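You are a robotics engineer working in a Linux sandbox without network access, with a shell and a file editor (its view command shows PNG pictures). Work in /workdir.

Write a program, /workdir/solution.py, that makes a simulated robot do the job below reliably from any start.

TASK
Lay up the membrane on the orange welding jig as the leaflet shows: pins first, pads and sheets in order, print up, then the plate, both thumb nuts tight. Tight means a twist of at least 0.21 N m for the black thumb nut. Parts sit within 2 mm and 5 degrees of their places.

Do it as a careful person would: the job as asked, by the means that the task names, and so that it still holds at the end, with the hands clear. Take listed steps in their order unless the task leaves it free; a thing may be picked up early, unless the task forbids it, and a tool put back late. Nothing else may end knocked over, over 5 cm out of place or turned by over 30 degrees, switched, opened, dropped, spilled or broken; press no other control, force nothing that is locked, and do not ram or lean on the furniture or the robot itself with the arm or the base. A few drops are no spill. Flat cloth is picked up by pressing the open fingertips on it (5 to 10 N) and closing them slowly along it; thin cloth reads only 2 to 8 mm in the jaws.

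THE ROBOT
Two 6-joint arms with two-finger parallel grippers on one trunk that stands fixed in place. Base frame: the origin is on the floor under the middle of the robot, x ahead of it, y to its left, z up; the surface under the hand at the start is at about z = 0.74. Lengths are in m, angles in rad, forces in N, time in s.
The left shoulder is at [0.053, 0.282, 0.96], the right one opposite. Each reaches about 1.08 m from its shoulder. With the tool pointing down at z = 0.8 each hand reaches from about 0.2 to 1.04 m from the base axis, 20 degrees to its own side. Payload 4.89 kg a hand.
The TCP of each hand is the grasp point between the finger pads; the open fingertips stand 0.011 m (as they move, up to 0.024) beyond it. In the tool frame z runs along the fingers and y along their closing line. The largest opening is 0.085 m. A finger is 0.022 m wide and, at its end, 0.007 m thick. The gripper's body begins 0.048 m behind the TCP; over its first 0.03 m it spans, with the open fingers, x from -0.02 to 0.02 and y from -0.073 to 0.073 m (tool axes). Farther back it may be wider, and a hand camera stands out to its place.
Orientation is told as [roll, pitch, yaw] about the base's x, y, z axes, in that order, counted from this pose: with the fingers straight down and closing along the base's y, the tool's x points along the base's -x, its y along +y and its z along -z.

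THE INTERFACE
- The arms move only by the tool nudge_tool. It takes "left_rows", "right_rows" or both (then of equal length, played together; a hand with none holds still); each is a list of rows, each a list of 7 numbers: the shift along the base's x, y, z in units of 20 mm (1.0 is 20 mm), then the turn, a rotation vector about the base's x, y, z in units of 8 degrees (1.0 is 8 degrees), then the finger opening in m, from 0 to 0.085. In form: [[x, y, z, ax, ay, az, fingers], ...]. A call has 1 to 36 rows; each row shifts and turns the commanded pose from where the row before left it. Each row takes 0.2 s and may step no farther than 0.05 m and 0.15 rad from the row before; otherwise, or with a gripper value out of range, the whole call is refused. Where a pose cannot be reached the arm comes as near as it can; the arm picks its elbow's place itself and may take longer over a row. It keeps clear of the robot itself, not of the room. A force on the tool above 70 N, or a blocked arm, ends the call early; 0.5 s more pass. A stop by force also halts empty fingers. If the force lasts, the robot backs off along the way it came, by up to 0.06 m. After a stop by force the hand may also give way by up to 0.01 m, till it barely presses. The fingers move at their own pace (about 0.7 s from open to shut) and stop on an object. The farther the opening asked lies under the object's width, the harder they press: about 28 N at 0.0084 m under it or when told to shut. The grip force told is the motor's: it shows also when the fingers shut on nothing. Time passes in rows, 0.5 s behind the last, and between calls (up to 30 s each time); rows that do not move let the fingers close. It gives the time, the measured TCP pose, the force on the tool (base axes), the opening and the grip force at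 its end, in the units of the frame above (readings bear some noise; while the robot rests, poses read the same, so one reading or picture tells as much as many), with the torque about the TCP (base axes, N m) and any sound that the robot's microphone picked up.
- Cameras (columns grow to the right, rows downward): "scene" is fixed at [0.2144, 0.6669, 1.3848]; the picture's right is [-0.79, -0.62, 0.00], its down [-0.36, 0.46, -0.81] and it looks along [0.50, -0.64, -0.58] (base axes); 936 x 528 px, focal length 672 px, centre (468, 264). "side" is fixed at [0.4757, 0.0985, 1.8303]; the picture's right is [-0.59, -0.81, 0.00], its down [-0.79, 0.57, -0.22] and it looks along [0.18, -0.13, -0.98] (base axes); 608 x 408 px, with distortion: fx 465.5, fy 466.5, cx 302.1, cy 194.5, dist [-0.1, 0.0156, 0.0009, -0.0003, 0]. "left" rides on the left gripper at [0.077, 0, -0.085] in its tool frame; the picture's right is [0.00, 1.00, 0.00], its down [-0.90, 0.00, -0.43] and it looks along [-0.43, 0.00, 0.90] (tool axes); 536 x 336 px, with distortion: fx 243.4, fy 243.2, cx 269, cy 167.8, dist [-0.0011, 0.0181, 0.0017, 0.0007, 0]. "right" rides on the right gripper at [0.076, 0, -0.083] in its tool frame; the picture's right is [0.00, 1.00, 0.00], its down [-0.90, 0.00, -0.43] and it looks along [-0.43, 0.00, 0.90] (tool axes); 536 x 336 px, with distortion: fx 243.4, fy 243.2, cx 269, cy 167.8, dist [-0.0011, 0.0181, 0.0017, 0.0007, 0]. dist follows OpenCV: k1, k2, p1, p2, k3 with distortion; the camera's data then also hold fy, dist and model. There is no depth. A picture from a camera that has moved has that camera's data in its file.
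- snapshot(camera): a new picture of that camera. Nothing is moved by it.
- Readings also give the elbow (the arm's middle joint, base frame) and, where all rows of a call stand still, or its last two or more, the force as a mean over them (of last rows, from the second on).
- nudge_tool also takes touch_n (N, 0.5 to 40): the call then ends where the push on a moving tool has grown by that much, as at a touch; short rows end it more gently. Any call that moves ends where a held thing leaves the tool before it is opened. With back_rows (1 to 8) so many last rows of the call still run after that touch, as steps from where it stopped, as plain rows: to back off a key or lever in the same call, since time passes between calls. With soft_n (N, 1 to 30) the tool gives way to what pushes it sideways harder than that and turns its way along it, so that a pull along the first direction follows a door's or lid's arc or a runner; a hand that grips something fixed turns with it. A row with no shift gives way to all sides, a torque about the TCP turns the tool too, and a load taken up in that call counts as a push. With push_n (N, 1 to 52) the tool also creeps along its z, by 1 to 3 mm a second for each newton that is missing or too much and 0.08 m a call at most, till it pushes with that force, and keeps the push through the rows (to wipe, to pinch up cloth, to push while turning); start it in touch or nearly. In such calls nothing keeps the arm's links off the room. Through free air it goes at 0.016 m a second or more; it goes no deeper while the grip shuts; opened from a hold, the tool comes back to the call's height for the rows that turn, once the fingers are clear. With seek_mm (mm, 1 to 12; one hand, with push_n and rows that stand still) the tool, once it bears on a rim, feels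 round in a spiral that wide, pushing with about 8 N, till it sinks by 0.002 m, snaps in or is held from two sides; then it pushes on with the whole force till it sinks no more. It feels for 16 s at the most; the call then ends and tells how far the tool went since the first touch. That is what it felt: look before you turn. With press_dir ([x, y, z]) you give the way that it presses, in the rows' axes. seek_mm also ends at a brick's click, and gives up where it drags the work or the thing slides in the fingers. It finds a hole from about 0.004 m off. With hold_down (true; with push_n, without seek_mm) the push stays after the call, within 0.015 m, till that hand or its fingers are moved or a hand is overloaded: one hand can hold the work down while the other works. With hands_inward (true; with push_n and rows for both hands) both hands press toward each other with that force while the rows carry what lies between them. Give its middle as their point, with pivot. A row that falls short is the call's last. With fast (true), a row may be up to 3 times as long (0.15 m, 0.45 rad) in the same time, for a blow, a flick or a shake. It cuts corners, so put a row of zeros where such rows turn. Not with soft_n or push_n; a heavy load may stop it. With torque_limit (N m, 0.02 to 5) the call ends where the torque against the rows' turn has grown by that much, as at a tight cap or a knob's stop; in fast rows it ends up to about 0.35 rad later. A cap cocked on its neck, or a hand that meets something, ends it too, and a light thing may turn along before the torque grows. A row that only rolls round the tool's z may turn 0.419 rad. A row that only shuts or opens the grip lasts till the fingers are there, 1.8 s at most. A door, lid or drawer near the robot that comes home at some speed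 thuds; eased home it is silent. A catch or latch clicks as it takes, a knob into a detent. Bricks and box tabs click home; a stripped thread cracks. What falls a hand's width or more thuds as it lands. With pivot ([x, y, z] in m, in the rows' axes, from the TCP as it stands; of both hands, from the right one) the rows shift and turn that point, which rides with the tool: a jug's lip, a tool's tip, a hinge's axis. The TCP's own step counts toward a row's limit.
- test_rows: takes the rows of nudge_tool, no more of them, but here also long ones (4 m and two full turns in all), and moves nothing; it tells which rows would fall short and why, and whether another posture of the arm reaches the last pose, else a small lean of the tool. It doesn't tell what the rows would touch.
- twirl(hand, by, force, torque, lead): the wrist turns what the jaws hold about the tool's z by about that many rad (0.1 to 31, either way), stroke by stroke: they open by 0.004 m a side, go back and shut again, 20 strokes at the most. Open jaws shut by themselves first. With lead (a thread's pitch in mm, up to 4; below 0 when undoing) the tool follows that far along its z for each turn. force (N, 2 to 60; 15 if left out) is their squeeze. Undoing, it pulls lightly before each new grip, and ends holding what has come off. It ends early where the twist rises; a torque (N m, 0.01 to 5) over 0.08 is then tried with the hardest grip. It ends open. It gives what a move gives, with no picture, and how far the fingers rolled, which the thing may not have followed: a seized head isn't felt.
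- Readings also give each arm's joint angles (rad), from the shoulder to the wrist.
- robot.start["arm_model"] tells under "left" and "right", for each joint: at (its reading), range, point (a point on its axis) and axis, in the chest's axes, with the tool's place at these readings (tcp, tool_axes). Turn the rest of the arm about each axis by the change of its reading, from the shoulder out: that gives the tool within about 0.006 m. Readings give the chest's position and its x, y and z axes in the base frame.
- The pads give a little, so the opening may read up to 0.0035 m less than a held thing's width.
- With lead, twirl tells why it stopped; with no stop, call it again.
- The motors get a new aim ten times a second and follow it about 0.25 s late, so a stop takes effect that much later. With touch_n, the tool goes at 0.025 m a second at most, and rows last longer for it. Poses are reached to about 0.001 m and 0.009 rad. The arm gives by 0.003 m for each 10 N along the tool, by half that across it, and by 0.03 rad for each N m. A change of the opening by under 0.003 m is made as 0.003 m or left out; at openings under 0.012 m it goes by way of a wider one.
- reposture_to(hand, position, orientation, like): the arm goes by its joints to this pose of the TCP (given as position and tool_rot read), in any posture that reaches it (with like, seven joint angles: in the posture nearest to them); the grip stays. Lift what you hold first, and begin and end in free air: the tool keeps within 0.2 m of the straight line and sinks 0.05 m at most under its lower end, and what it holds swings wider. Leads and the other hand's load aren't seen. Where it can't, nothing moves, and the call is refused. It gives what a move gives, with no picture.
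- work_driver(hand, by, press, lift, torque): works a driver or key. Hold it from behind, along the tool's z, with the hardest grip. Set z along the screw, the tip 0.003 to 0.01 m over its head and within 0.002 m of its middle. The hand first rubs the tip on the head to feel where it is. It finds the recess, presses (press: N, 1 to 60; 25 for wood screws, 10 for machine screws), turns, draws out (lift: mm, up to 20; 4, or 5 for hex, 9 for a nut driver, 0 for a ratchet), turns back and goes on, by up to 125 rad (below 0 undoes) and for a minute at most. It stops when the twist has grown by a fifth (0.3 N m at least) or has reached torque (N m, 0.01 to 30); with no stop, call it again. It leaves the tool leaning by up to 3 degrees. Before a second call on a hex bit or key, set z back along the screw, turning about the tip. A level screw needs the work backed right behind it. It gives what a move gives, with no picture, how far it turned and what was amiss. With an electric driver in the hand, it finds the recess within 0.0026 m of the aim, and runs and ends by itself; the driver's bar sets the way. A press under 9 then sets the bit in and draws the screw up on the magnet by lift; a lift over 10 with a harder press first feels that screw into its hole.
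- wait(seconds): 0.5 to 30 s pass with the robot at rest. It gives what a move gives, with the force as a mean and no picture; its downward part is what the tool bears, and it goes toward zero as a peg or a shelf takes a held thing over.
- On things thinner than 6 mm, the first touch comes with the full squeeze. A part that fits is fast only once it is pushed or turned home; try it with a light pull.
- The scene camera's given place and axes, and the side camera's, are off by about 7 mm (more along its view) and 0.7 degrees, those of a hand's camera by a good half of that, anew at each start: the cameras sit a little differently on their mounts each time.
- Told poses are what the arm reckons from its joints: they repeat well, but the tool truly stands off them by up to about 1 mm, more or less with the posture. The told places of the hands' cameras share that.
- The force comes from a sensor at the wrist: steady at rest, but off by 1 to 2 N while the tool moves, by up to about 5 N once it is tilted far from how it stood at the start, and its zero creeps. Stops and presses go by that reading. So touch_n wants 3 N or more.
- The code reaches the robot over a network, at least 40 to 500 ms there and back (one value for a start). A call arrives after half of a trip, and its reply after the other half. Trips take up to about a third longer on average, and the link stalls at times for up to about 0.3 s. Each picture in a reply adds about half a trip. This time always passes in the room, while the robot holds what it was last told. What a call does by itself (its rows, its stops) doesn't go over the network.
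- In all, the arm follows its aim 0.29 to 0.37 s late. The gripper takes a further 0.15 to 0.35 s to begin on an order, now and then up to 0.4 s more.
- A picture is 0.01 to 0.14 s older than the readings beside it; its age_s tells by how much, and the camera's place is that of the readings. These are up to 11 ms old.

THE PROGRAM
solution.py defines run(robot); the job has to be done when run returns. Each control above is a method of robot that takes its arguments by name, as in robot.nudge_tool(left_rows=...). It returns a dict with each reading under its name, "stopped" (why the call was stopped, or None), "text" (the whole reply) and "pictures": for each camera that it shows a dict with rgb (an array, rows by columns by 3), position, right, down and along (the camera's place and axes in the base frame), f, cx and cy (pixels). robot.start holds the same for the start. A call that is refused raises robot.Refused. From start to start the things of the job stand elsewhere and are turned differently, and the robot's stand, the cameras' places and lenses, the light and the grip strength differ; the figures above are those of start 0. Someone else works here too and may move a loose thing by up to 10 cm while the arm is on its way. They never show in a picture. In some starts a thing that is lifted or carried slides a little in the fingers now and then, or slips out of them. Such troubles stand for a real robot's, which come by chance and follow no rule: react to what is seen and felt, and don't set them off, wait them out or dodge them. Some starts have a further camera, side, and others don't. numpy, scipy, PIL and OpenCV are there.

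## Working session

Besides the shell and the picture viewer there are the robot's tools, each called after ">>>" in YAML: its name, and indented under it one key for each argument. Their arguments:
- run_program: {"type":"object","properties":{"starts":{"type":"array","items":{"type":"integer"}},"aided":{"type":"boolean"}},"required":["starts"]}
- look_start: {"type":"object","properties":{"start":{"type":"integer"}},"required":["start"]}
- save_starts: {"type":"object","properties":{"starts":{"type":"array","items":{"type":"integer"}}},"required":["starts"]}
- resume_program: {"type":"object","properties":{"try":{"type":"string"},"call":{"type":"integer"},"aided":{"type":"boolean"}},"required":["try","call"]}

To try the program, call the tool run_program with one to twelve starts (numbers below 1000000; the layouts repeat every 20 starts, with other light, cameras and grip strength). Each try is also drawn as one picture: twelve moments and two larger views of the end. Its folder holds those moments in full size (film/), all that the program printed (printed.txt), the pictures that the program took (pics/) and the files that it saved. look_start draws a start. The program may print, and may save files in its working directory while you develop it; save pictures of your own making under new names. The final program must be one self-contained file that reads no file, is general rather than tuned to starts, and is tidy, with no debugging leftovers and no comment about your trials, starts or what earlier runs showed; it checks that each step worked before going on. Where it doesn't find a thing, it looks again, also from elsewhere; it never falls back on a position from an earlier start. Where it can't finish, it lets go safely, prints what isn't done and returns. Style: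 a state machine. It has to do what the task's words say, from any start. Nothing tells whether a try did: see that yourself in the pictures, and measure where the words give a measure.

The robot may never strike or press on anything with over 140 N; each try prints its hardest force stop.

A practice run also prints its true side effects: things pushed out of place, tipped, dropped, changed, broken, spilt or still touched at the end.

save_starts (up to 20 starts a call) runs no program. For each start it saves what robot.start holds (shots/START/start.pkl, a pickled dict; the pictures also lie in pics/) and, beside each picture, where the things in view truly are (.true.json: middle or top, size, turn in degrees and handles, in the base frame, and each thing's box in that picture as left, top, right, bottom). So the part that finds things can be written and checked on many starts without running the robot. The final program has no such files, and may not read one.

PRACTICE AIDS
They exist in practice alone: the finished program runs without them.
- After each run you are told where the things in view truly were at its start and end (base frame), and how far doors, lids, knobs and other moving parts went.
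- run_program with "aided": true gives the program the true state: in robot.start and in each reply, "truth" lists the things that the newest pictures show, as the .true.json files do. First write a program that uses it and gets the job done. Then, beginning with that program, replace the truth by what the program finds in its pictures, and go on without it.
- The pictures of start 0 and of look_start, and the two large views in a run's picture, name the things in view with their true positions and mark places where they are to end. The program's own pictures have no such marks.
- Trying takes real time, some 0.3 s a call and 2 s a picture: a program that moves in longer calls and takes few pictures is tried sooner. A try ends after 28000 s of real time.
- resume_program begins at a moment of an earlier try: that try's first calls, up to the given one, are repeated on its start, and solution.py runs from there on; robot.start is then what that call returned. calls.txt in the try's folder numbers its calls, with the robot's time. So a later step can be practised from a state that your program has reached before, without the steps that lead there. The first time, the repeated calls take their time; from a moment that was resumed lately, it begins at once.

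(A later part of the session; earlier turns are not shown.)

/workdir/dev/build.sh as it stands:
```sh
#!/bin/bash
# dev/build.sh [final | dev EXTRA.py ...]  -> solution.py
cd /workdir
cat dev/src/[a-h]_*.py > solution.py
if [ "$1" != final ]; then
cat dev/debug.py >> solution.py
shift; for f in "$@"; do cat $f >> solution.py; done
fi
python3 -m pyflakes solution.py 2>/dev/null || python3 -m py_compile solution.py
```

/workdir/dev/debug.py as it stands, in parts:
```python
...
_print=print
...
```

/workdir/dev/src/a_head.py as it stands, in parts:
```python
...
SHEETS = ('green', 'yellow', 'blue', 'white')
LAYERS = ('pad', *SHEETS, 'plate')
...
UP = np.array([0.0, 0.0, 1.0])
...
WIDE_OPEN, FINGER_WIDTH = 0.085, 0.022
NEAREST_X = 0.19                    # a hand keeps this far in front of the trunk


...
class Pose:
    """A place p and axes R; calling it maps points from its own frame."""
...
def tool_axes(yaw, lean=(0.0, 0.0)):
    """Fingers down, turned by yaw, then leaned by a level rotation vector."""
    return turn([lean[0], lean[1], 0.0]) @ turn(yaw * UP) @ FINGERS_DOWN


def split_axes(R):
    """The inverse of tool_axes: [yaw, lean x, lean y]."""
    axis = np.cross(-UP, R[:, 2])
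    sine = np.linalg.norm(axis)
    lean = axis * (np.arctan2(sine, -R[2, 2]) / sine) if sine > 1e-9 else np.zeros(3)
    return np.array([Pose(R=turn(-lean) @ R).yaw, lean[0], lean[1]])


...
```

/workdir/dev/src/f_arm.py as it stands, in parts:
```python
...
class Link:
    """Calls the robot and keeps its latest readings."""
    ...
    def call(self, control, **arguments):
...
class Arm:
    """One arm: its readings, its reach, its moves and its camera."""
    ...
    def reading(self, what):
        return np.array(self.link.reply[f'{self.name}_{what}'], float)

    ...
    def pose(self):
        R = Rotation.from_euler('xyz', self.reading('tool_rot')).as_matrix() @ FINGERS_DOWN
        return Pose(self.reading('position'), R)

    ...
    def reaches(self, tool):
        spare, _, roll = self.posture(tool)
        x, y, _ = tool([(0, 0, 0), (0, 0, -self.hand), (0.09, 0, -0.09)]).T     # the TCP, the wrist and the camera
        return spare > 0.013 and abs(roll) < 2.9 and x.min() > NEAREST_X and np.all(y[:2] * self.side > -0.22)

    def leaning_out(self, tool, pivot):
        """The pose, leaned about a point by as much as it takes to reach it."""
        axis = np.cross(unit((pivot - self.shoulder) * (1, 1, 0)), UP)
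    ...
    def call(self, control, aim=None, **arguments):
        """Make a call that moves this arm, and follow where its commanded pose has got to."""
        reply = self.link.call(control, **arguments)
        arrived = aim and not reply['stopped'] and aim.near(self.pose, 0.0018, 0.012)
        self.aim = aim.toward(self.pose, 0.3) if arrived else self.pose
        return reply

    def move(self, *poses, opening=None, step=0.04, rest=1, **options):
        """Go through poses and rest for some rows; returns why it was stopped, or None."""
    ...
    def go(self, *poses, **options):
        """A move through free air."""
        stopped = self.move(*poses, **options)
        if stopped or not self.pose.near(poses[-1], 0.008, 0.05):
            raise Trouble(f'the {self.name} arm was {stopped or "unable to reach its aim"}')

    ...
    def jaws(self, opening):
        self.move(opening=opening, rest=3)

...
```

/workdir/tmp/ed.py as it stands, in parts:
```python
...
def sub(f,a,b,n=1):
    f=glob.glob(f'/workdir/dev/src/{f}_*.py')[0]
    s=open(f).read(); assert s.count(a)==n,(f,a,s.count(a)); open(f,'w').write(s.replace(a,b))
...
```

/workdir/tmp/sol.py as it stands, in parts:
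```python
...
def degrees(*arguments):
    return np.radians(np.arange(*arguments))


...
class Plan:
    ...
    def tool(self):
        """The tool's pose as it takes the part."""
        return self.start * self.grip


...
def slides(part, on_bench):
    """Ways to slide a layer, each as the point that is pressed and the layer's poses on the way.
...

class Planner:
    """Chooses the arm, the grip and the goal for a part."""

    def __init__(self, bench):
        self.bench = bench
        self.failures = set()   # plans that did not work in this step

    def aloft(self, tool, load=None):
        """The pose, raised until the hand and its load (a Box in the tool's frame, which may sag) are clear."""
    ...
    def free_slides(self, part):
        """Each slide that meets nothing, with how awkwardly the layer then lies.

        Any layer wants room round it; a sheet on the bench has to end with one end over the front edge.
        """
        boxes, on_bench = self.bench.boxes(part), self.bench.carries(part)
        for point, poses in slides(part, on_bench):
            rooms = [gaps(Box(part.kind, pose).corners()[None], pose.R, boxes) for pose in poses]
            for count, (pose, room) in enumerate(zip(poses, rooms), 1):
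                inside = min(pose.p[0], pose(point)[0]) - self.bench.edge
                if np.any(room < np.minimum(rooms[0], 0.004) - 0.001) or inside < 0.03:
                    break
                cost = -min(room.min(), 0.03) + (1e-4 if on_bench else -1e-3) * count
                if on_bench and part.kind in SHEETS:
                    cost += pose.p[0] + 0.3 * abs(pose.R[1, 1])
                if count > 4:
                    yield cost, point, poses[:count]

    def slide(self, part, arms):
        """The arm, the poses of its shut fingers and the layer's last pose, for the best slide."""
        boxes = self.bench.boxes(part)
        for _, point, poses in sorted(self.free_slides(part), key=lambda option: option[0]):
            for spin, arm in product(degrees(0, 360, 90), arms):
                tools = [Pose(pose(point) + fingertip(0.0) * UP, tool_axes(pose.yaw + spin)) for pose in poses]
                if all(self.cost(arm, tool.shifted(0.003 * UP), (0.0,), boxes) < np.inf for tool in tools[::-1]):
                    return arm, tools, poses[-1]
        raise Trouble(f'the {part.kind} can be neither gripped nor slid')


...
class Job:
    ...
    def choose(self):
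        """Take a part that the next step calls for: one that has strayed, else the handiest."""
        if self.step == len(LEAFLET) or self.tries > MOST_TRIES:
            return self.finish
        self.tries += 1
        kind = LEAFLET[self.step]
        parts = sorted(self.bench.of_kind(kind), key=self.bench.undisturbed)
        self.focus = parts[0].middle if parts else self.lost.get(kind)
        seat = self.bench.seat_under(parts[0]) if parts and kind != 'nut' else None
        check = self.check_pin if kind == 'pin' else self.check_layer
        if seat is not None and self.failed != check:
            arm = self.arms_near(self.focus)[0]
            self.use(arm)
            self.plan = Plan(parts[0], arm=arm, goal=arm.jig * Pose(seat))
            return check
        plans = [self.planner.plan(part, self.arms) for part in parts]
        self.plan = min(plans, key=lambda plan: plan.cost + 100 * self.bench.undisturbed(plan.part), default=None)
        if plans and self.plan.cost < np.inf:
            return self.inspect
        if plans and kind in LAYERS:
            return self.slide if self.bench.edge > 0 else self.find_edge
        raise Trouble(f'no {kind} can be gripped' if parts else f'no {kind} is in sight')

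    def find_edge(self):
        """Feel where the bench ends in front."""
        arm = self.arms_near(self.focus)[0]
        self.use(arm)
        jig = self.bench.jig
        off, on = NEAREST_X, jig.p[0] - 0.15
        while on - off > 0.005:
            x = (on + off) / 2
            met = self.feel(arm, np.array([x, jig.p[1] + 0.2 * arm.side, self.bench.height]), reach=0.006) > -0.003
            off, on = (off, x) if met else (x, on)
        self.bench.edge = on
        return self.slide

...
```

```bash
cd /workdir; cp -r dev/src dev/src_v4; cat tmp/ed.py; cat > tmp/e40.py <<'EOF'
from ed import *
sub('a','''NEAREST_X = 0.19                    # a hand keeps this far in front of the trunk
''','''NEAREST_X = 0.20                    # a hand keeps this far in front of the trunk,
NEAREST_REACH = 0.24                # and this far out from its shoulder
''')
sub('f','''        x, y, _ = tool([(0, 0, 0), (0, 0, -self.hand), (0.09, 0, -0.09)]).T     # the TCP, the wrist and the camera
        return spare > 0.013 and abs(roll) < 2.9 and x.min() > NEAREST_X and np.all(y[:2] * self.side > -0.22)
''','''        x, y, _ = tool([(0, 0, 0), (0, 0, -self.hand), (0.09, 0, -0.09)]).T     # the TCP, the wrist and the camera
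        out = np.hypot(x - self.shoulder[0], y - self.shoulder[1])[:2].min()
        clear = x.min() > NEAREST_X and out > NEAREST_REACH and np.all(y[:2] * self.side > -0.22)
        return clear and spare > 0.013 and abs(roll) < 2.9
''')
sub('h','''        if plans and kind in LAYERS:
            return self.slide if''','''        if plans and kind in (*SHEETS, 'plate'):        # the silicone pads cling
            return self.slide if''')
sub('h','''        jig = self.bench.jig
        off, on = NEAREST_X, jig.p[0] - 0.15
''','''        off, on = NEAREST_X, self.bench.jig.p[0] - 0.15
''')
sub('h','''np.array([x, jig.p[1] + 0.2 * arm.side, self.bench.height])''','''np.array([x, 0.0, self.bench.height])''')
sub('g','''        self.failures = set()   # plans that did not work in this step
''','''        self.failures = set()   # plans that did not work in this step
        self.strokes = []       # how the slides so far set out; a layer that one has left in place gets another
''')
sub('g','''        for point, poses in slides(part, on_bench):
            rooms =''','''        for point, poses in slides(part, on_bench):
            if any(abs(outset(point, poses) - stroke).max() < 0.004 for stroke in self.strokes):
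                continue
            rooms =''')
sub('g','''                    return arm, tools, poses[-1]
''','''                    self.strokes.append(outset(point, poses))
                    return arm, tools, poses[-1]
''')
sub('g','''class Planner:''','''def outset(point, poses):
    """The first places that the pressed point of a slide goes through."""
    return np.array([pose(point) for pose in poses[:5]])


class Planner:''')
EOF
cd tmp && python3 e40.py && cd .. && dev/build.sh dev && echo built; cat dev/src/b_view.py dev/src/c_fit.py
```

```text
import glob
def sub(f,a,b,n=1):
    f=glob.glob(f'/workdir/dev/src/{f}_*.py')[0]
    s=open(f).read(); assert s.count(a)==n,(f,a,s.count(a)); open(f,'w').write(s.replace(a,b))
def block(f,a,z,b):
    f=glob.glob(f'/workdir/dev/src/{f}_*.py')[0]
    s=open(f).read(); assert s.count(a)==1,(f,a,s.count(a)); i=s.index(a); j=s.index(z,i+1) if z else len(s); open(f,'w').write(s[:i]+b+s[j:])
built


# ---------------------------------------------------------------- pictures

class View:
    """A picture from a hand camera, with the correction of that camera's mounting."""

    def __init__(self, picture, tool, opening, mounting):
        self.rgb = picture['rgb'].astype(np.float32)
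        u, _, vt = np.linalg.svd(np.array([picture[k] for k in ('right', 'down', 'along')]).T)
        self.told = Pose(picture['position'], u @ vt)
        self.focal = np.array([picture['f'], picture.get('fy', picture['f'])])
        self.centre = np.array([picture['cx'], picture['cy']])
        self.dist = np.array(picture.get('dist', np.zeros(5)), float)
        self.tool, self.opening = tool, opening
        self.remount(mounting)

    def remount(self, mounting):
        self.camera = self.told.nudged(mounting)
        self.clear = np.zeros(self.rgb.shape[:2], np.float32)
        self.clear[3:-1, 1:-1] = 1
        for piece in hand_pieces(self.opening):
            self.cover(self.clear, self.tool(piece))
        self.clear = cv2.erode(self.clear, np.ones((5, 5), np.uint8))

    def nudged(self, change):
        other = copy(self)
        other.camera = self.camera.nudged(change)
        return other

    def without(self, boxes):
        """The same view, blind wherever one of the boxes shows."""
        other = copy(self)
        other.clear = self.clear.copy()
        for box in boxes:
            self.cover(other.clear, box.corners(0.001))
        return other

    def project(self, points):
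        q = (np.asarray(points, float) - self.camera.p) @ self.camera.R
        depth = np.maximum(q[..., 2], 1e-3)
        x, y = np.clip(q[..., 0] / depth, -9, 9), np.clip(q[..., 1] / depth, -9, 9)
        r2 = np.minimum(x * x + y * y, 2.0)
        k1, k2, p1, p2, k3 = self.dist
        gain = 1 + r2 * (k1 + r2 * (k2 + r2 * k3))
        return self.centre + self.focal * np.stack(
            [x * gain + 2 * p1 * x * y + p2 * (r2 + 2 * x * x),
             y * gain + 2 * p2 * x * y + p1 * (r2 + 2 * y * y)], -1)

    def pixel_size(self, point):
        return np.linalg.norm(point - self.camera.p) / self.focal[0]

    def faces(self, points, slant=1.6):
        """Whether it looks down on points steeply enough."""
        sight = points - self.camera.p
        return np.hypot(sight[..., 0], sight[..., 1]) < -slant * sight[..., 2]

    def colours(self, points):
        """The colours of those of a two-dimensional array of points that are in view."""
        pixels = self.project(points)
        return self.sample(self.rgb, pixels)[self.sample(self.clear, pixels) > 0.99]

    def shows(self, point):
        return self.faces(point, 1.2) and len(self.colours([[point]])) > 0

    def cover(self, mask, points):
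        """Strike a convex solid, as far as it is in front of the camera, out of a mask."""
        between = (points + np.linspace(0, 1, 12)[:, None, None, None] * (points[:, None] - points)).reshape(-1, 3)
        q = (between - self.camera.p) @ self.camera.R
        between = between[np.hypot(q[:, 0], q[:, 1]) < 4 * q[:, 2]]
        if len(between):
            cv2.fillConvexPoly(mask, cv2.convexHull(np.round(self.project(between)).astype(np.int32)), 0)

    @staticmethod
    def sample(image, pixels):
        """Values of an image at a two-dimensional array of pixel places."""
        pixels = pixels.astype(np.float32)
        return cv2.remap(image, pixels[..., 0], pixels[..., 1], cv2.INTER_LINEAR)


# ---------------------------------------------------------------- fitting outlines to pictures
# An outline is an array of rows [point, tangent]; seen from above, its inside lies on the left.

def ring(x, y, z, radius, count=14):
    angle = np.arange(count) * 2 * np.pi / count
    c, s, zero = np.cos(angle), np.sin(angle), np.zeros(count)
    return np.stack([x + radius * c, y + radius * s, z + zero, -s, c, zero], -1)


def rectangle(x, y, z, width, length, step=0.004):
    rows = []
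    for tx, ty in ((0, 1), (-1, 0), (0, -1), (1, 0)):
        half = (length if ty else width) / 2 - 0.003
        for along in np.linspace(-half, half, int(2 * half / step) + 2):
            rows.append([x + ty * width / 2 + tx * along, y - tx * length / 2 + ty * along, z, tx, ty, 0])
    return np.array(rows)


def hole(outline):
    return outline * (1, 1, 1, -1, -1, -1)


def sharp_edges(outline, eye, depth):
    """Those top edges of a solid that show no side face, of this depth, to the eye."""
    sight = eye - outline[:, :3]
    return outline[depth * np.sum(sight * np.cross(outline[:, 3:], UP), 1) < 0.0004 * sight[:, 2]]


def trace(view, away, outline, pose, reach):
    """Look for an edge within reach pixels of each point of an outline.

    The image away grows across the edge; with three channels, it is about zero inside.
    """
    at = view.project(pose(outline[:, :3]))
    along = unit(view.project(pose(outline[:, :3] + 1e-4 * outline[:, 3:])) - at + 1e-9)
    out = along[:, ::-1] * (-1, 1)
    steps = np.arange(-reach - 2, reach + 2.1, 0.5)
    lines = at[:, None] + steps[:, None] * out[:, None]
    profile = sum(view.sample(away, lines + k * along[:, None]) for k in (-1, 0, 1)) / 3
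    rise = ndimage.gaussian_filter1d(profile, 1.5, axis=1, order=1, mode='nearest')
    if away.ndim == 3:
        beyond = np.minimum(np.arange(len(steps)) + 4, len(steps) - 1)
        rise = np.sum(rise * unit(profile[:, beyond] + 1e-3), -1)
    nearness = (abs(steps) <= reach) / (1 + 0.5 * (steps / reach) ** 2)
    best = np.clip(np.argmax(rise * nearness, 1), 1, len(steps) - 2)
    before, peak, after = (rise[np.arange(len(best)), best + k] for k in (-1, 0, 1))
    offset = steps[best] + np.clip((before - after) / np.minimum(before + after - 2 * peak, -1e-9), -2, 2) / 4
    seen = view.sample(view.clear, lines).min(1) > 0.99
    strength = np.where(seen & (peak > 0.9 * np.maximum(before, after)), np.clip(peak / 4 - 0.2, 0, 1), 0)
    return at + offset[:, None] * out, out, strength, seen


@dataclass
class Fit:
    pose: Pose
    mounting: np.ndarray        # what the cameras have to be nudged by
    share: float                # how much of the outline in view lies on an edge
    count: int                  # how many of its points do


def fit_outline(sights, pose, spread, mounting_spread=(0,) * 6, reaches=(5, 3, 2, 2), bleed=0.05):
    """Fit a pose to sights: each is a view, an image as trace takes it, and an outline.

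    The spreads tell how far the pose (in its own axes) and the cameras may be off, and bleed by
    how many pixels all edges may seem grown or shrunk.
    """
    spread = np.r_[spread, mounting_spread, bleed]
    free = np.flatnonzero(spread)
    change = np.zeros(13)

    def misses(change):
        moved = pose.nudged(change[:6])
        return change[12] + np.concatenate([
            np.sum((view.nudged(change[6:12]).project(moved(outline[:, :3])) - place) * out, 1)
            for (view, _, outline), (place, out, _, _) in zip(sights, edges)])

    for reach in reaches:
        edges = [trace(view.nudged(change[6:12]), away, outline, pose.nudged(change[:6]), reach)
                 for view, away, outline in sights]
        strength = np.concatenate([edge[2] for edge in edges])
        start, miss = change.copy(), misses(change)
        slopes = np.array([(misses(change + 1e-3 * spread * np.eye(13)[k]) - miss) * 1e3 for k in free])
        for scale in reach * np.array([1, 0.7, 0.5, 0.35, 0.3, 0.3]):
            left = miss + (change - start)[free] / spread[free] @ slopes
            weighted = slopes * strength / (1 + (left / scale) ** 2) ** 2
            pull = weighted @ left + change[free] / spread[free]
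            change[free] -= np.linalg.solve(weighted @ slopes.T + np.eye(len(free)), pull) * spread[free]
    good = int(np.sum((abs(misses(change)) < 0.8) & (strength > 0.2)))
    seen = sum(edge[3].sum() for edge in edges)
    return Fit(pose.nudged(change[:6]), change[6:12], good / max(seen, 1), good)


# ---------------------------------------------------------------- fitting silhouettes to pictures

COMPASS = discs((1.0, 0.0))[:, :2] @ turn(0.05 * UP)[:2, :2]


def contrast(view, evidence, solids, band):
    """For each convex solid, from -1 to 1: the evidence in a band inside its silhouette, less that outside."""
    pixels = view.project(solids)
    hull = np.take_along_axis(pixels, np.argmax(pixels @ COMPASS.T, 1)[..., None], 1)
    edge = np.roll(hull, -1, 1) - hull
    length = np.linalg.norm(edge, axis=-1)
    inward = unit(edge[..., ::-1] * (-1, 1) + 1e-9) * band / view.pixel_size(solids[0].mean(0))
    along = hull[:, :, None] + edge[:, :, None] * ((np.arange(9) + 0.5) / 9)[:, None]
    depth = inward[:, :, None] * np.tile([0.25, 0.6, 1.0], 3)[:, None]
    inside, outside = (view.sample(evidence, places.reshape(len(solids), -1, 2)).reshape(*length.shape, -1).mean(-1)
                       for places in (along + depth, along - depth))
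    return np.sum((inside - outside) * length, 1) / (2 * length.sum(1) + 1e-6)


def fit_silhouettes(clues, part, spread, count=160):
    """The best score and pose of a part that a random search finds, within a spread about its middle.

    Each clue is a view, an image of evidence, points that span a solid in the part's frame, and a band.
    """
    middle = Pose(part.middle, part.pose.R)
    half = part.size * UP / 2
    clues = [(view, evidence * view.clear, points - half, band) for view, evidence, points, band in clues]

    def scores(steps):
        axes, places = middle.R @ turn(steps[:, 3:]), middle(steps[:, None, :3])
        return sum(contrast(view, evidence, points @ axes.transpose(0, 2, 1) + places, band)
                   for view, evidence, points, band in clues) / len({clue[0] for clue in clues})

    random = np.random.default_rng(0)
    mean, covariance = np.zeros(6), np.diag(np.square(spread))
    for _ in range(9):
        steps = np.vstack([mean, random.multivariate_normal(mean, covariance, count)])
        best = steps[np.argsort(-scores(steps))[:count // 8]]
        mean, covariance = best.mean(0), 0.7 * np.cov(best.T) + 0.3 * covariance
    return scores(mean[None])[0], middle.nudged(mean) * Pose(-half)
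```

>>> run_program:
  starts: [200,201,202,203,204,205,206,207,208,209]
  aided: false

```text
start 200: the program ran to its end; ended at 1167 s after 413 calls; force stops 0; side effects: none; picture: runs/022_start200/film.png
truly, at the start (base frame, m): silicone pad middle [0.782, 0.314, 0.769], turned -89.0 degrees; green circuit sheet middle [0.864, -0.278, 0.768], turned -91.0 degrees; yellow spacer sheet middle [0.864, 0.31, 0.768], turned -89.0 degrees; white circuit sheet middle [0.7, -0.276, 0.768], turned -91.0 degrees; blue face sheet middle [0.7, 0.312, 0.768], turned -89.0 degrees; silicone pad middle [0.782, -0.28, 0.769], turned -91.0 degrees; pressure plate middle [0.91, 0.017, 0.744], turned -91.0 degrees; register pin middle [0.862, 0.147, 0.754], turned -52.0 degrees; register pin middle [0.852, 0.022, 0.754], turned 87.0 degrees; register pin middle [0.804, -0.079, 0.754], turned 32.0 degrees; black thumb nut middle [0.809, 0.148, 0.749], turned 126.0 degrees; black thumb nut middle [0.595, 0.034, 0.749], turned -117.0 degrees
truly, at the end (base frame, m): silicone pad middle [0.72, 0.017, 0.769], turned -90.0 degrees; green circuit sheet middle [0.72, 0.017, 0.771], turned -90.0 degrees; yellow spacer sheet middle [0.72, 0.017, 0.772], turned -90.0 degrees; white circuit sheet middle [0.72, 0.017, 0.773], turned -90.0 degrees; blue face sheet middle [0.72, 0.017, 0.774], turned -90.0 degrees; silicone pad middle [0.72, 0.017, 0.776], turned -90.0 degrees; pressure plate middle [0.72, 0.017, 0.782], turned -90.0 degrees; register pin middle [0.732, 0.099, 0.77], turned -52.0 degrees; register pin middle [0.708, 0.099, 0.771], turned 135.0 degrees; register pin middle [0.72, -0.065, 0.77], turned 83.0 degrees; black thumb nut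 middle [0.72, 0.125, 0.794], turned 32.0 degrees; black thumb nut middle [0.72, -0.091, 0.794], turned 165.0 degrees; keycap middle [0.717, 0.52, 0.751], turned -85.0 degrees; keycap middle [0.715, 0.574, 0.751], turned -91.0 degrees; keycap middle [0.715, 0.624, 0.751], turned -93.0 degrees; keycap middle [0.764, 0.522, 0.751], turned -91.0 degrees
[3] carry_layer: the right arm was stopped in row 7 (right hand): the held thing left the tool; the commanded pose
steps 12 t 1167 cpu 96 injected 0

start 201: the program ran to its end; ended at 998 s after 367 calls; force stops 0; side effects: none; picture: runs/022_start201/film.png
truly, at the start (base frame, m): silicone pad middle [0.632, 0.314, 0.769], turned -89.0 degrees; green circuit sheet middle [0.714, -0.278, 0.768], turned -91.0 degrees; yellow spacer sheet middle [0.714, 0.31, 0.768], turned -89.0 degrees; white circuit sheet middle [0.55, -0.276, 0.768], turned -91.0 degrees; blue face sheet middle [0.55, 0.312, 0.768], turned -89.0 degrees; silicone pad middle [0.632, -0.28, 0.769], turned -91.0 degrees; pressure plate middle [0.76, 0.015, 0.744], turned -92.0 degrees; register pin middle [0.68, 0.059, 0.758], turned -90.0 degrees; register pin middle [0.702, 0.025, 0.754], turned 26.0 degrees; register pin middle [0.488, -0.024, 0.754], turned -21.0 degrees; black thumb nut middle [0.805, 0.235, 0.749], turned 113.0 degrees; black thumb nut middle [0.399, -0.318, 0.749], turned -126.0 degrees; keycap middle [0.567, 0.52, 0.751], turned -85.0 degrees
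truly, at the end (base frame, m): silicone pad middle [0.57, 0.017, 0.776], turned -90.0 degrees; green circuit sheet middle [0.57, 0.017, 0.771], turned -90.0 degrees; yellow spacer sheet middle [0.57, 0.017, 0.772], turned -90.0 degrees; white circuit sheet middle [0.57, 0.017, 0.773], turned -90.0 degrees; blue face sheet middle [0.571, 0.017, 0.774], turned -90.0 degrees; silicone pad middle [0.57, 0.017, 0.769], turned -90.0 degrees; pressure plate middle [0.57, 0.017, 0.782], turned -90.0 degrees; black thumb nut middle [0.57, 0.125, 0.794], turned 63.0 degrees; black thumb nut middle [0.57, -0.091, 0.794], turned 110.0 degrees; keycap middle [0.567, 0.52, 0.751], turned -85.0 degrees; keycap middle [0.565, 0.624, 0.751], turned -93.0 degrees; keycap middle [0.566, 0.673, 0.751], turned -90.0 degrees; keycap tray middle [0.64, 0.597, 0.745], turned -90.0 degrees; keycap middle [0.614, 0.674, 0.751], turned -86.0 degrees; keycap middle [0.717, 0.573, 0.751], turned -91.0 degrees; keycap middle [0.714, 0.622, 0.751], turned -97.0 degrees
steps 12 t 998 cpu 85 injected 0

start 202: the program ran to its end; ended at 969 s after 400 calls; force stops 0; side effects: none; picture: runs/022_start202/film.png
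truly, at the start (base frame, m): silicone pad middle [0.682, 0.264, 0.769], turned -89.0 degrees; green circuit sheet middle [0.764, -0.328, 0.768], turned -91.0 degrees; yellow spacer sheet middle [0.764, 0.26, 0.768], turned -89.0 degrees; white circuit sheet middle [0.6, -0.326, 0.768], turned -91.0 degrees; blue face sheet middle [0.6, 0.262, 0.768], turned -89.0 degrees; silicone pad middle [0.682, -0.33, 0.769], turned -91.0 degrees; pressure plate middle [0.795, -0.028, 0.744], turned -96.0 degrees; register pin middle [0.702, 0.048, 0.754], turned -34.0 degrees; register pin middle [0.73, -0.033, 0.758], turned -90.0 degrees; register pin middle [0.73, -0.075, 0.758], turned -90.0 degrees; black thumb nut middle [0.696, 0.1, 0.749], turned -16.0 degrees; black thumb nut middle [0.866, -0.348, 0.749], turned -119.0 degrees; keycap middle [0.617, 0.47, 0.751], turned -85.0 degrees; keycap middle [0.664, 0.472, 0.751], turned -91.0 degrees; keycap middle [0.715, 0.473, 0.751], turned -88.0 degrees; keycap middle [0.763, 0.471, 0.751], turned -88.0 degrees
truly, at the end (base frame, m): silicone pad middle [0.62, -0.032, 0.776], turned -90.0 degrees; green circuit sheet middle [0.62, -0.033, 0.771], turned -90.0 degrees; yellow spacer sheet middle [0.62, -0.033, 0.772], turned -90.0 degrees; white circuit sheet middle [0.62, -0.033, 0.773], turned -90.0 degrees; blue face sheet middle [0.62, -0.033, 0.774], turned -90.0 degrees; silicone pad middle [0.621, -0.033, 0.769], turned -90.0 degrees; pressure plate middle [0.62, -0.033, 0.782], turned -90.0 degrees; register pin middle [0.632, 0.049, 0.771], turned -45.0 degrees; register pin middle [0.608, 0.049, 0.77], turned -80.0 degrees; register pin middle [0.62, -0.115, 0.77], turned -120.0 degrees; black thumb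 nut middle [0.62, 0.075, 0.794], turned -129.0 degrees; black thumb nut middle [0.62, -0.141, 0.794], turned -62.0 degrees; keycap tray middle [0.69, 0.547, 0.745], turned -90.0 degrees; keycap middle [0.714, 0.571, 0.751], turned -84.0 degrees; keycap middle [0.715, 0.621, 0.751], turned -94.0 degrees; keycap middle [0.764, 0.572, 0.751], turned -97.0 degrees
[11] pick: the nut is not in the jaws
steps 12 t 969 cpu 89 injected 0

start 203: the program ran to its end; ended at 1156 s after 426 calls; force stops 0; side effects: none; picture: runs/022_start203/film.png
truly, at the start (base frame, m): silicone pad middle [0.832, 0.264, 0.769], turned -89.0 degrees; green circuit sheet middle [0.914, -0.328, 0.768], turned -91.0 degrees; yellow spacer sheet middle [0.914, 0.26, 0.768], turned -89.0 degrees; white circuit sheet middle [0.75, -0.326, 0.768], turned -91.0 degrees; blue face sheet middle [0.75, 0.262, 0.768], turned -89.0 degrees; silicone pad middle [0.832, -0.33, 0.769], turned -91.0 degrees; pressure plate middle [0.942, -0.02, 0.744], turned -89.0 degrees; register pin middle [0.646, 0.213, 0.754], turned -141.0 degrees; register pin middle [0.88, -0.033, 0.758], turned -90.0 degrees; register pin middle [0.838, -0.031, 0.754], turned 79.0 degrees; black thumb nut middle [0.684, 0.133, 0.749], turned -27.0 degrees; black thumb nut middle [0.628, -0.017, 0.749], turned -55.0 degrees; keycap middle [0.767, 0.47, 0.751], turned -85.0 degrees; keycap middle [0.814, 0.472, 0.751], turned -91.0 degrees; keycap middle [0.765, 0.524, 0.751], turned -91.0 degrees; keycap middle [0.865, 0.473, 0.751], turned -88.0 degrees
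truly, at the end (base frame, m): silicone pad middle [0.77, -0.033, 0.769], turned -90.0 degrees; green circuit sheet middle [0.77, -0.033, 0.771], turned -90.0 degrees; yellow spacer sheet middle [0.77, -0.033, 0.772], turned -90.0 degrees; white circuit sheet middle [0.771, -0.032, 0.773], turned -90.0 degrees; blue face sheet middle [0.77, -0.032, 0.774], turned -90.0 degrees; silicone pad middle [0.77, -0.033, 0.776], turned -90.0 degrees; pressure plate middle [0.771, -0.033, 0.782], turned -90.0 degrees; register pin middle [0.758, 0.049, 0.771], turned -141.0 degrees; register pin middle [0.782, 0.049, 0.771], turned 50.0 degrees; register pin middle [0.77, -0.115, 0.77], turned 130.0 degrees; black thumb nut middle [0.77, 0.075, 0.794], turned -119.0 degrees; black thumb nut middle [0.77, -0.141, 0.794], turned -12.0 degrees; keycap middle [0.767, 0.47, 0.751], turned -85.0 degrees; keycap middle [0.765, 0.524, 0.751], turned -91.0 degrees; keycap middle [0.814, 0.472, 0.751], turned -91.0 degrees
[9] carry_layer: the right arm was stopped in row 6 (right hand): the held thing left the tool; the commanded pose
steps 12 t 1156 cpu 97 injected 0

start 204: the program ran to its end; ended at 1030 s after 385 calls; force stops 0; side effects: none; picture: runs/022_start204/film.png
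truly, at the start (base frame, m): silicone pad middle [0.832, 0.364, 0.769], turned -89.0 degrees; green circuit sheet middle [0.914, -0.228, 0.768], turned -91.0 degrees; yellow spacer sheet middle [0.914, 0.36, 0.768], turned -89.0 degrees; white circuit sheet middle [0.75, -0.226, 0.768], turned -91.0 degrees; blue face sheet middle [0.75, 0.362, 0.768], turned -89.0 degrees; silicone pad middle [0.832, -0.23, 0.769], turned -91.0 degrees; pressure plate middle [0.952, 0.087, 0.744], turned -93.0 degrees; register pin middle [0.602, 0.221, 0.754], turned -94.0 degrees; register pin middle [0.88, 0.067, 0.758], turned -90.0 degrees; register pin middle [0.858, -0.033, 0.754], turned 120.0 degrees; black thumb nut middle [0.601, 0.299, 0.749], turned 160.0 degrees; black thumb nut middle [0.907, -0.086, 0.749], turned -129.0 degrees; keycap middle [0.767, 0.57, 0.751], turned -85.0 degrees; keycap middle [0.814, 0.572, 0.751], turned -91.0 degrees; keycap middle [0.865, 0.573, 0.751], turned -88.0 degrees; keycap middle [0.765, 0.624, 0.751], turned -91.0 degrees
truly, at the end (base frame, m): silicone pad middle [0.77, 0.068, 0.776], turned -90.0 degrees; green circuit sheet middle [0.77, 0.067, 0.771], turned -90.0 degrees; yellow spacer sheet middle [0.77, 0.068, 0.772], turned -90.0 degrees; white circuit sheet middle [0.77, 0.067, 0.773], turned -90.0 degrees; blue face sheet middle [0.77, 0.067, 0.774], turned -90.0 degrees; silicone pad middle [0.77, 0.067, 0.769], turned -90.0 degrees; pressure plate middle [0.77, 0.067, 0.782], turned -90.0 degrees; register pin middle [0.782, 0.149, 0.77], turned -110.0 degrees; register pin middle [0.77, -0.015, 0.77], turned 170.0 degrees; black thumb nut middle [0.77, 0.175, 0.794], turned 60.0 degrees; black thumb nut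 middle [0.77, -0.041, 0.794], turned -141.0 degrees; keycap middle [0.767, 0.57, 0.751], turned -85.0 degrees; keycap middle [0.765, 0.624, 0.751], turned -91.0 degrees; keycap middle [0.765, 0.674, 0.751], turned -93.0 degrees; keycap middle [0.814, 0.572, 0.751], turned -91.0 degrees; keycap middle [0.816, 0.623, 0.751], turned -94.0 degrees
[11] pick: the nut is not in the jaws
steps 12 t 1030 cpu 93 injected 0

start 205: the program ran to its end; ended at 1140 s after 455 calls; force stops 0; side effects: none; picture: runs/022_start205/film.png
truly, at the start (base frame, m): silicone pad middle [0.782, 0.364, 0.769], turned -89.0 degrees; green circuit sheet middle [0.864, -0.228, 0.768], turned -91.0 degrees; yellow spacer sheet middle [0.864, 0.36, 0.768], turned -89.0 degrees; white circuit sheet middle [0.7, -0.226, 0.768], turned -91.0 degrees; blue face sheet middle [0.7, 0.362, 0.768], turned -89.0 degrees; silicone pad middle [0.782, -0.23, 0.769], turned -91.0 degrees; pressure plate middle [0.887, 0.054, 0.744], turned -84.0 degrees; register pin middle [0.807, 0.182, 0.754], turned 176.0 degrees; register pin middle [0.782, 0.084, 0.754], turned 83.0 degrees; register pin middle [0.786, 0.029, 0.754], turned -56.0 degrees; black thumb nut middle [1.097, 0.223, 0.749], turned 18.0 degrees; black thumb nut middle [0.579, -0.139, 0.749], turned 151.0 degrees; keycap middle [0.717, 0.57, 0.751], turned -85.0 degrees
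truly, at the end (base frame, m): silicone pad middle [0.72, 0.067, 0.769], turned -90.0 degrees; green circuit sheet middle [0.72, 0.067, 0.771], turned -90.0 degrees; yellow spacer sheet middle [0.72, 0.067, 0.772], turned -90.0 degrees; white circuit sheet middle [0.72, 0.068, 0.773], turned -90.0 degrees; blue face sheet middle [0.721, 0.067, 0.774], turned -90.0 degrees; silicone pad middle [0.721, 0.067, 0.776], turned -90.0 degrees; pressure plate middle [0.72, 0.068, 0.782], turned -90.0 degrees; black thumb nut middle [0.72, 0.175, 0.794], turned 141.0 degrees; black thumb nut middle [0.72, -0.041, 0.794], turned 101.0 degrees; keycap middle [0.717, 0.57, 0.751], turned -85.0 degrees; keycap middle [0.715, 0.624, 0.751], turned -91.0 degrees; keycap middle [0.764, 0.572, 0.751], turned -91.0 degrees; keycap middle [0.766, 0.623, 0.751], turned -94.0 degrees; keycap middle [0.763, 0.671, 0.751], turned -85.0 degrees; keycap middle [0.815, 0.573, 0.751], turned -88.0 degrees; keycap tray middle [0.79, 0.647, 0.745], turned -90.0 degrees
[9] carry_layer: the left arm was stopped in row 6 (left hand): the held thing left the tool; the commanded pose i
[11] choose: no nut is in sight
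steps 12 t 1140 cpu 104 injected 0

start 206: the program ran to its end; ended at 1106 s after 437 calls; force stops 0; side effects: none; picture: runs/022_start206/film.png
truly, at the start (base frame, m): silicone pad middle [0.832, 0.264, 0.769], turned -89.0 degrees; green circuit sheet middle [0.914, -0.328, 0.768], turned -91.0 degrees; yellow spacer sheet middle [0.914, 0.26, 0.768], turned -89.0 degrees; white circuit sheet middle [0.75, -0.326, 0.768], turned -91.0 degrees; blue face sheet middle [0.75, 0.262, 0.768], turned -89.0 degrees; silicone pad middle [0.832, -0.33, 0.769], turned -91.0 degrees; pressure plate middle [0.944, -0.077, 0.744], turned -96.0 degrees; register pin middle [0.968, 0.098, 0.754], turned -165.0 degrees; register pin middle [0.88, -0.033, 0.758], turned -90.0 degrees; register pin middle [0.837, -0.147, 0.754], turned 34.0 degrees; black thumb nut middle [0.977, 0.14, 0.749], turned -12.0 degrees; black thumb nut middle [0.815, -0.2, 0.749], turned 144.0 degrees; keycap middle [0.767, 0.47, 0.751], turned -85.0 degrees; keycap middle [0.814, 0.472, 0.751], turned -91.0 degrees; keycap middle [0.765, 0.524, 0.751], turned -91.0 degrees; keycap middle [0.816, 0.523, 0.751], turned -94.0 degrees
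truly, at the end (base frame, m): silicone pad middle [0.77, -0.033, 0.776], turned -90.0 degrees; green circuit sheet middle [0.77, -0.033, 0.771], turned -90.0 degrees; yellow spacer sheet middle [0.77, -0.033, 0.772], turned -90.0 degrees; white circuit sheet middle [0.77, -0.033, 0.773], turned -90.0 degrees; blue face sheet middle [0.77, -0.032, 0.774], turned -90.0 degrees; silicone pad middle [0.77, -0.033, 0.769], turned -90.0 degrees; pressure plate middle [0.771, -0.033, 0.782], turned -90.0 degrees; black thumb nut middle [0.77, 0.075, 0.794], turned 69.0 degrees; black thumb nut middle [0.77, -0.141, 0.794], turned 108.0 degrees; keycap middle [0.767, 0.47, 0.751], turned -85.0 degrees; keycap middle [0.765, 0.524, 0.751], turned -91.0 degrees; keycap middle [0.765, 0.574, 0.751], turned -93.0 degrees; keycap middle [0.766, 0.623, 0.751], turned -90.0 degrees; keycap middle [0.814, 0.472, 0.751], turned -91.0 degrees; keycap middle [0.816, 0.523, 0.751], turned -94.0 degrees; keycap middle [0.813, 0.571, 0.751], turned -85.0 degrees
steps 12 t 1106 cpu 104 injected 0

start 207: the program ran to its end; ended at 966 s after 368 calls; force stops 0; side effects: none; picture: runs/022_start207/film.png
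truly, at the start (base frame, m): silicone pad middle [0.732, 0.314, 0.769], turned -89.0 degrees; green circuit sheet middle [0.814, -0.278, 0.768], turned -91.0 degrees; yellow spacer sheet middle [0.814, 0.31, 0.768], turned -89.0 degrees; white circuit sheet middle [0.65, -0.276, 0.768], turned -91.0 degrees; blue face sheet middle [0.65, 0.312, 0.768], turned -89.0 degrees; silicone pad middle [0.732, -0.28, 0.769], turned -91.0 degrees; pressure plate middle [0.86, 0.017, 0.744], turned -91.0 degrees; register pin middle [0.797, 0.129, 0.754], turned 156.0 degrees; register pin middle [0.78, 0.017, 0.758], turned -90.0 degrees; register pin middle [0.766, -0.085, 0.754], turned 175.0 degrees; black thumb nut middle [0.485, 0.358, 0.749], turned -142.0 degrees; black thumb nut middle [0.804, -0.067, 0.749], turned 179.0 degrees; leaflet middle [1.011, -0.044, 0.873], turned -89.0 degrees
truly, at the end (base frame, m): silicone pad middle [0.67, 0.017, 0.776], turned -90.0 degrees; green circuit sheet middle [0.67, 0.017, 0.771], turned -90.0 degrees; yellow spacer sheet middle [0.67, 0.017, 0.772], turned -90.0 degrees; white circuit sheet middle [0.67, 0.017, 0.773], turned -90.0 degrees; blue face sheet middle [0.67, 0.017, 0.774], turned -90.0 degrees; silicone pad middle [0.67, 0.017, 0.769], turned -90.0 degrees; pressure plate middle [0.67, 0.016, 0.782], turned -90.0 degrees; black thumb nut middle [0.67, 0.125, 0.794], turned 112.0 degrees; black thumb nut middle [0.67, -0.091, 0.794], turned -73.0 degrees; keycap middle [0.667, 0.52, 0.751], turned -85.0 degrees; keycap middle [0.665, 0.574, 0.751], turned -91.0 degrees; keycap middle [0.665, 0.624, 0.751], turned -93.0 degrees; keycap middle [0.714, 0.522, 0.751], turned -91.0 degrees; keycap middle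 [0.716, 0.573, 0.751], turned -94.0 degrees; keycap middle [0.666, 0.673, 0.751], turned -90.0 degrees; keycap middle [0.713, 0.621, 0.751], turned -85.0 degrees
steps 12 t 966 cpu 87 injected 0

start 208: the program ran to its end; ended at 1336 s after 491 calls; force stops 0; side effects: none; picture: runs/022_start208/film.png
truly, at the start (base frame, m): silicone pad middle [0.682, 0.264, 0.769], turned -89.0 degrees; green circuit sheet middle [0.764, -0.328, 0.768], turned -91.0 degrees; yellow spacer sheet middle [0.764, 0.26, 0.768], turned -89.0 degrees; white circuit sheet middle [0.6, -0.326, 0.768], turned -91.0 degrees; blue face sheet middle [0.6, 0.262, 0.768], turned -89.0 degrees; silicone pad middle [0.682, -0.33, 0.769], turned -91.0 degrees; pressure plate middle [0.79, -0.014, 0.744], turned -87.0 degrees; register pin middle [0.693, 0.052, 0.745], turned 93.0 degrees; register pin middle [0.73, -0.033, 0.758], turned -90.0 degrees; register pin middle [0.73, -0.075, 0.758], turned -90.0 degrees; black thumb nut middle [0.723, 0.097, 0.749], turned -99.0 degrees; black thumb nut middle [0.486, -0.292, 0.749], turned -158.0 degrees; keycap middle [0.617, 0.47, 0.751], turned -85.0 degrees; keycap middle [0.664, 0.472, 0.751], turned -91.0 degrees
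truly, at the end (base frame, m): silicone pad middle [0.62, -0.033, 0.769], turned -90.0 degrees; green circuit sheet middle [0.62, -0.033, 0.771], turned -90.0 degrees; yellow spacer sheet middle [0.62, -0.033, 0.772], turned -90.0 degrees; white circuit sheet middle [0.62, -0.033, 0.773], turned -90.0 degrees; blue face sheet middle [0.62, -0.033, 0.774], turned -90.0 degrees; silicone pad middle [0.62, -0.033, 0.776], turned -90.0 degrees; pressure plate middle [0.62, -0.033, 0.782], turned -90.0 degrees; register pin middle [0.608, 0.049, 0.77], turned 88.0 degrees; register pin middle [0.632, 0.05, 0.77], turned -30.0 degrees; register pin middle [0.62, -0.115, 0.77], turned -49.0 degrees; black thumb nut middle [0.62, 0.075, 0.794], turned -55.0 degrees; black thumb nut middle [0.62, -0.141, 0.794], turned -95.0 degrees; keycap middle [0.617, 0.47, 0.751], turned -85.0 degrees; keycap middle [0.615, 0.524, 0.751], turned -91.0 degrees; keycap middle [0.615, 0.574, 0.751], turned -93.0 degrees; keycap middle [0.664, 0.472, 0.751], turned -91.0 degrees
[2] inspect: the pin is not where it seemed to be
[3] lay_layer: the pad is not in the jaws
steps 12 t 1336 cpu 180 injected 0

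start 209: the program ran to its end; ended at 1008 s after 411 calls; force stops 0; side effects: none; picture: runs/022_start209/film.png
truly, at the start (base frame, m): silicone pad middle [0.832, 0.364, 0.769], turned -89.0 degrees; green circuit sheet middle [0.914, -0.228, 0.768], turned -91.0 degrees; yellow spacer sheet middle [0.914, 0.36, 0.768], turned -89.0 degrees; white circuit sheet middle [0.75, -0.226, 0.768], turned -91.0 degrees; blue face sheet middle [0.75, 0.362, 0.768], turned -89.0 degrees; silicone pad middle [0.832, -0.23, 0.769], turned -91.0 degrees; pressure plate middle [0.947, 0.084, 0.744], turned -91.0 degrees; register pin middle [0.89, 0.155, 0.754], turned 83.0 degrees; register pin middle [0.833, 0.067, 0.754], turned -47.0 degrees; register pin middle [0.88, 0.025, 0.758], turned -90.0 degrees; black thumb nut middle [0.636, 0.276, 0.749], turned -66.0 degrees; black thumb nut middle [0.843, 0.013, 0.749], turned -12.0 degrees; keycap middle [0.767, 0.57, 0.751], turned -85.0 degrees
truly, at the end (base frame, m): silicone pad middle [0.77, 0.067, 0.776], turned -90.0 degrees; green circuit sheet middle [0.77, 0.067, 0.771], turned -90.0 degrees; yellow spacer sheet middle [0.769, 0.067, 0.772], turned -90.0 degrees; white circuit sheet middle [0.77, 0.067, 0.773], turned -90.0 degrees; blue face sheet middle [0.77, 0.067, 0.774], turned -90.0 degrees; silicone pad middle [0.77, 0.067, 0.769], turned -90.0 degrees; pressure plate middle [0.771, 0.068, 0.782], turned -90.0 degrees; register pin middle [0.782, 0.15, 0.771], turned 124.0 degrees; register pin middle [0.77, -0.015, 0.77], turned -77.0 degrees; register pin middle [0.758, 0.149, 0.771], turned 105.0 degrees; black thumb nut middle [0.77, 0.175, 0.794], turned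 -170.0 degrees; black thumb nut middle [0.77, -0.041, 0.794], turned -104.0 degrees; keycap middle [0.767, 0.57, 0.751], turned -85.0 degrees; keycap middle [0.765, 0.624, 0.751], turned -91.0 degrees; keycap middle [0.765, 0.674, 0.751], turned -93.0 degrees; keycap middle [0.814, 0.572, 0.751], turned -91.0 degrees
steps 12 t 1008 cpu 94 injected 0
```

View /workdir/runs/022_start208/film.png

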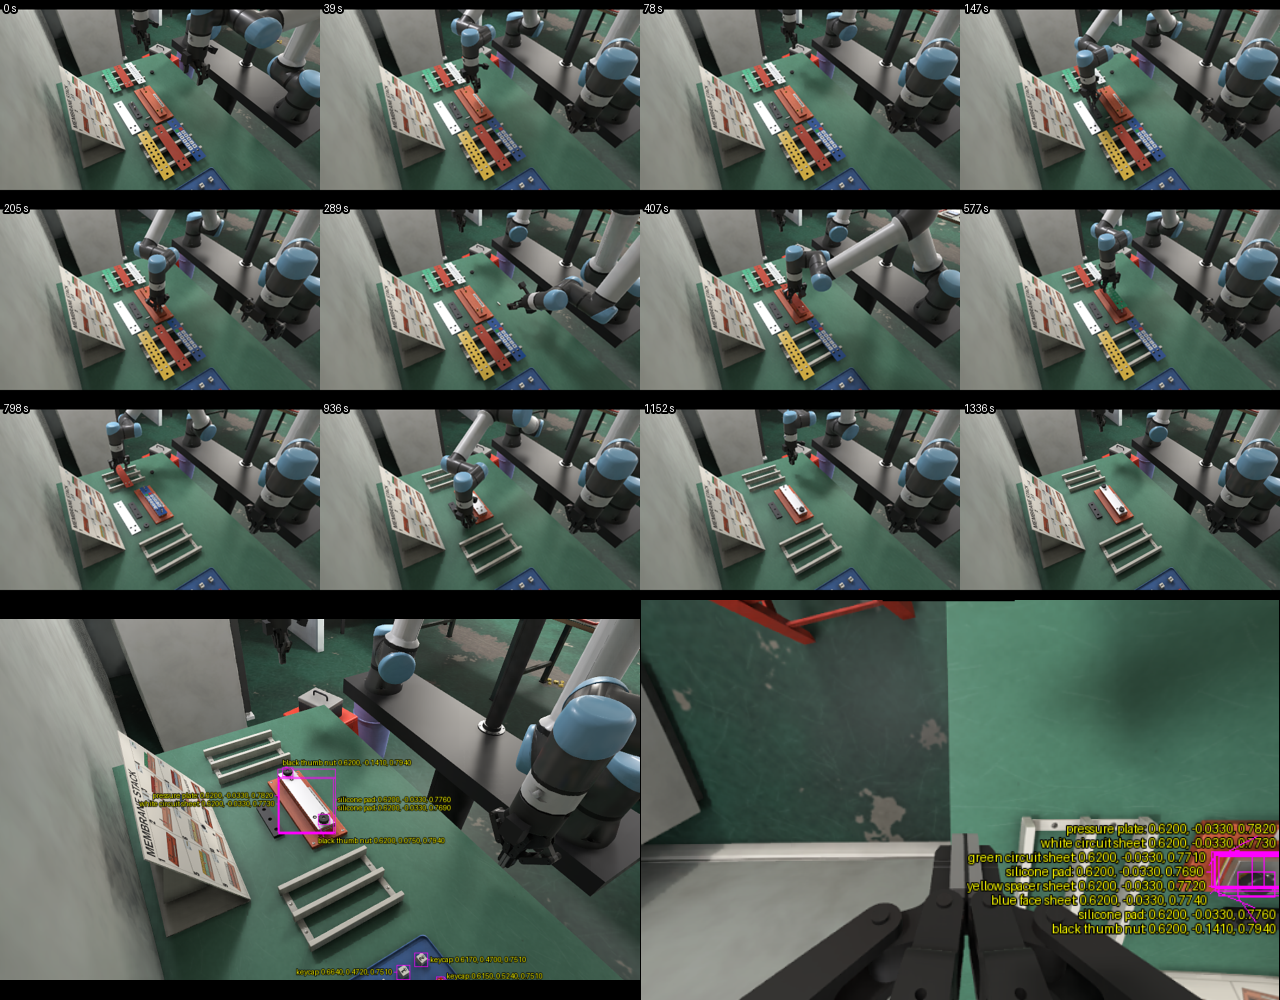

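```bash
cd /workdir; grep -h "twirl" runs/022_start201/log.txt | cut -c1-620; tail -12 runs/022_start201/calls.txt | cut -c1-200; grep -c . runs/022_start201/calls.txt; head -c 900 truth_all.txt
```

```text
   661 l twirl n=0 {'hand': 'left', 'by': 31, 'lead': 1.25, 'torque': 0.3} p=[0.5706, 0.1256, 0.818] rot=[0.009, -0.009, -2.962] F=[-0.8, -1.7, -0.9] T=[0.23, -0.1, 0.01] w=0.0439 0.1 fingers rolled: 17.104 | strokes: 6
   726 l twirl n=0 {'hand': 'left', 'by': 31, 'lead': 1.25, 'torque': 0.3} p=[0.5705, 0.1251, 0.8148] rot=[-0.014, -0.007, -2.957] F=[-0.4, -1.6, -0.5] T=[0.23, -0.05, 0.0] w=0.0439 0.0 fingers rolled: 15.708 | strokes: 6
   763 l twirl n=0 {'hand': 'left', 'by': 31, 'lead': 1.25, 'torque': 0.3} p=[0.5705, 0.1251, 0.8149] rot=[-0.002, 0.016, -0.724] F=[-0.8, -1.5, -0.9] T=[0.22, -0.1, 0.0] w=0.0439 0.0 fingers rolled: 4.852 | strokes: 4 | stopped: the twist at the wrist rose to the torque asked for
   870 r twirl n=0 {'hand': 'right', 'by': 31, 'lead': 1.25, 'torque': 0.3} p=[0.5694, -0.0905, 0.821] rot=[0.018, 0.002, -2.264] F=[-0.1, 0.8, 0.0] T=[-0.1, -0.04, -0.04] w=0.0449 0.1 fingers rolled: 19.373 | strokes: 7
   936 r twirl n=0 {'hand': 'right', 'by': 31, 'lead': 1.25, 'torque': 0.3} p=[0.5696, -0.0904, 0.8184] rot=[0.018, 0.0, -2.257] F=[0.1, 0.6, 0.1] T=[-0.07, -0.01, -0.04] w=0.0439 0.1 fingers rolled: 15.708 | strokes: 6
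   984 r twirl n=0 {'hand': 'right', 'by': 31, 'lead': 1.25, 'torque': 0.3} p=[0.5695, -0.0903, 0.8176] rot=[-0.016, -0.016, 0.612] F=[-0.2, 0.8, -0.2] T=[-0.09, -0.05, -0.04] w=0.0439 0.0 fingers rolled: 6.301 | strokes: 5 | stopped: the twist at the wrist rose to the torque asked for
356 799.5 s nudge_tool
357 799.6 s snapshot
358 802.0 s nudge_tool
359 869.9 s twirl
360 935.9 s twirl
361 983.7 s twirl
362 985.5 s nudge_tool
363 986.9 s nudge_tool
364 990.1 s nudge_tool
365 993.6 s nudge_tool
366 994.8 s nudge_tool
367 998.2 s nudge_tool
367
--- 0 [0.6825, 0.2542, 1.0454] [0.6082, -0.2145, 1.0182] [0.0002, -0.0001, 0.96] [1.0, -0.0002, 0.0] ['scene', 'right', 'left', 'side']
{'name': 'black thumb nut', 'centre': [0.595, 0.034, 0.749], 'size': [0.03, 0.03, 0.017], 'yaw': -117.0, 'tilt': 0, 'foot_top_z': [0.74, 0.757]}
{'name': 'black thumb nut', 'centre': [0.809, 0.148, 0.749], 'size': [0.03, 0.03, 0.017], 'yaw': 126.0, 'tilt': 0, 'foot_top_z': [0.74, 0.757]}
{'name': 'blue face sheet', 'centre': [0.7, 0.312, 0.768], 'size': [0.25, 0.05, 0.001], 'yaw': -89.0, 'tilt': 0, 'foot_top_z': [0.768, 0.769]}
{'name': 'green circuit sheet', 'centre': [0.864, -0.278, 0.768], 'size': [0.25, 0.05, 0.001], 'yaw': -91.0, 'tilt': 0, 'foot_top_z': [0.768, 0.769]}
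{'name': 'keycap', 'centre': [0.715, 0.574, 0.751], 'size': [0.018, 0.018, 0.015], 'yaw': -91.0, 'tilt': 0, 'foot_top_z': [0.744, 0.759]}
{'name': 'keycap', 'centre': [0.717, 0.52, 0
```

```bash
cd /workdir; cat > dev/m3.py <<'EOF'

def run(robot):
    link=Link(robot); np.set_printoptions(precision=3,suppress=True)
    for name,y,sense in (('left',0.125,-1),('right',-0.091,-1),('left',0.125,1),('right',-0.091,1)):
        arm=Arm(link,name); home=arm.pose
        p=np.array([0.57,y,0.8155])
        arm.go(Pose(p+0.06*UP,tool_axes(0)),opening=0.046); arm.go(Pose(p,tool_axes(0)),step=0.01); arm.jaws(0.018); arm.move(rest=3)
        t0=arm.reading('wrist_torque')[2]; out=[]
        for k in range(1,13):
            arm.move(Pose(p,tool_axes(sense*np.radians(1.0*k))),rest=4)
            t=arm.reading('wrist_torque')[2]-t0
            link.call('snapshot',camera='scene')
            T=[q for q in link.reply.get('truth',[]) if 'nut' in q['name'] and abs(q['centre'][1]-y)<0.01]
            out.append((round(np.degrees(split_axes(arm.pose.R)[0]),1),round(float(t),2),T and T[0]['yaw']))
            if abs(t)>0.42: break
        _print(name,sense,arm.width,[tuple(map(lambda v: v if isinstance(v,list) else float(v),o)) for o in out])
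        arm.jaws(0.046); arm.go(Pose(p+0.08*UP,tool_axes(0))); arm.go(home)
EOF
dev/build.sh dev dev/m3.py
```

```text
(no output)
```

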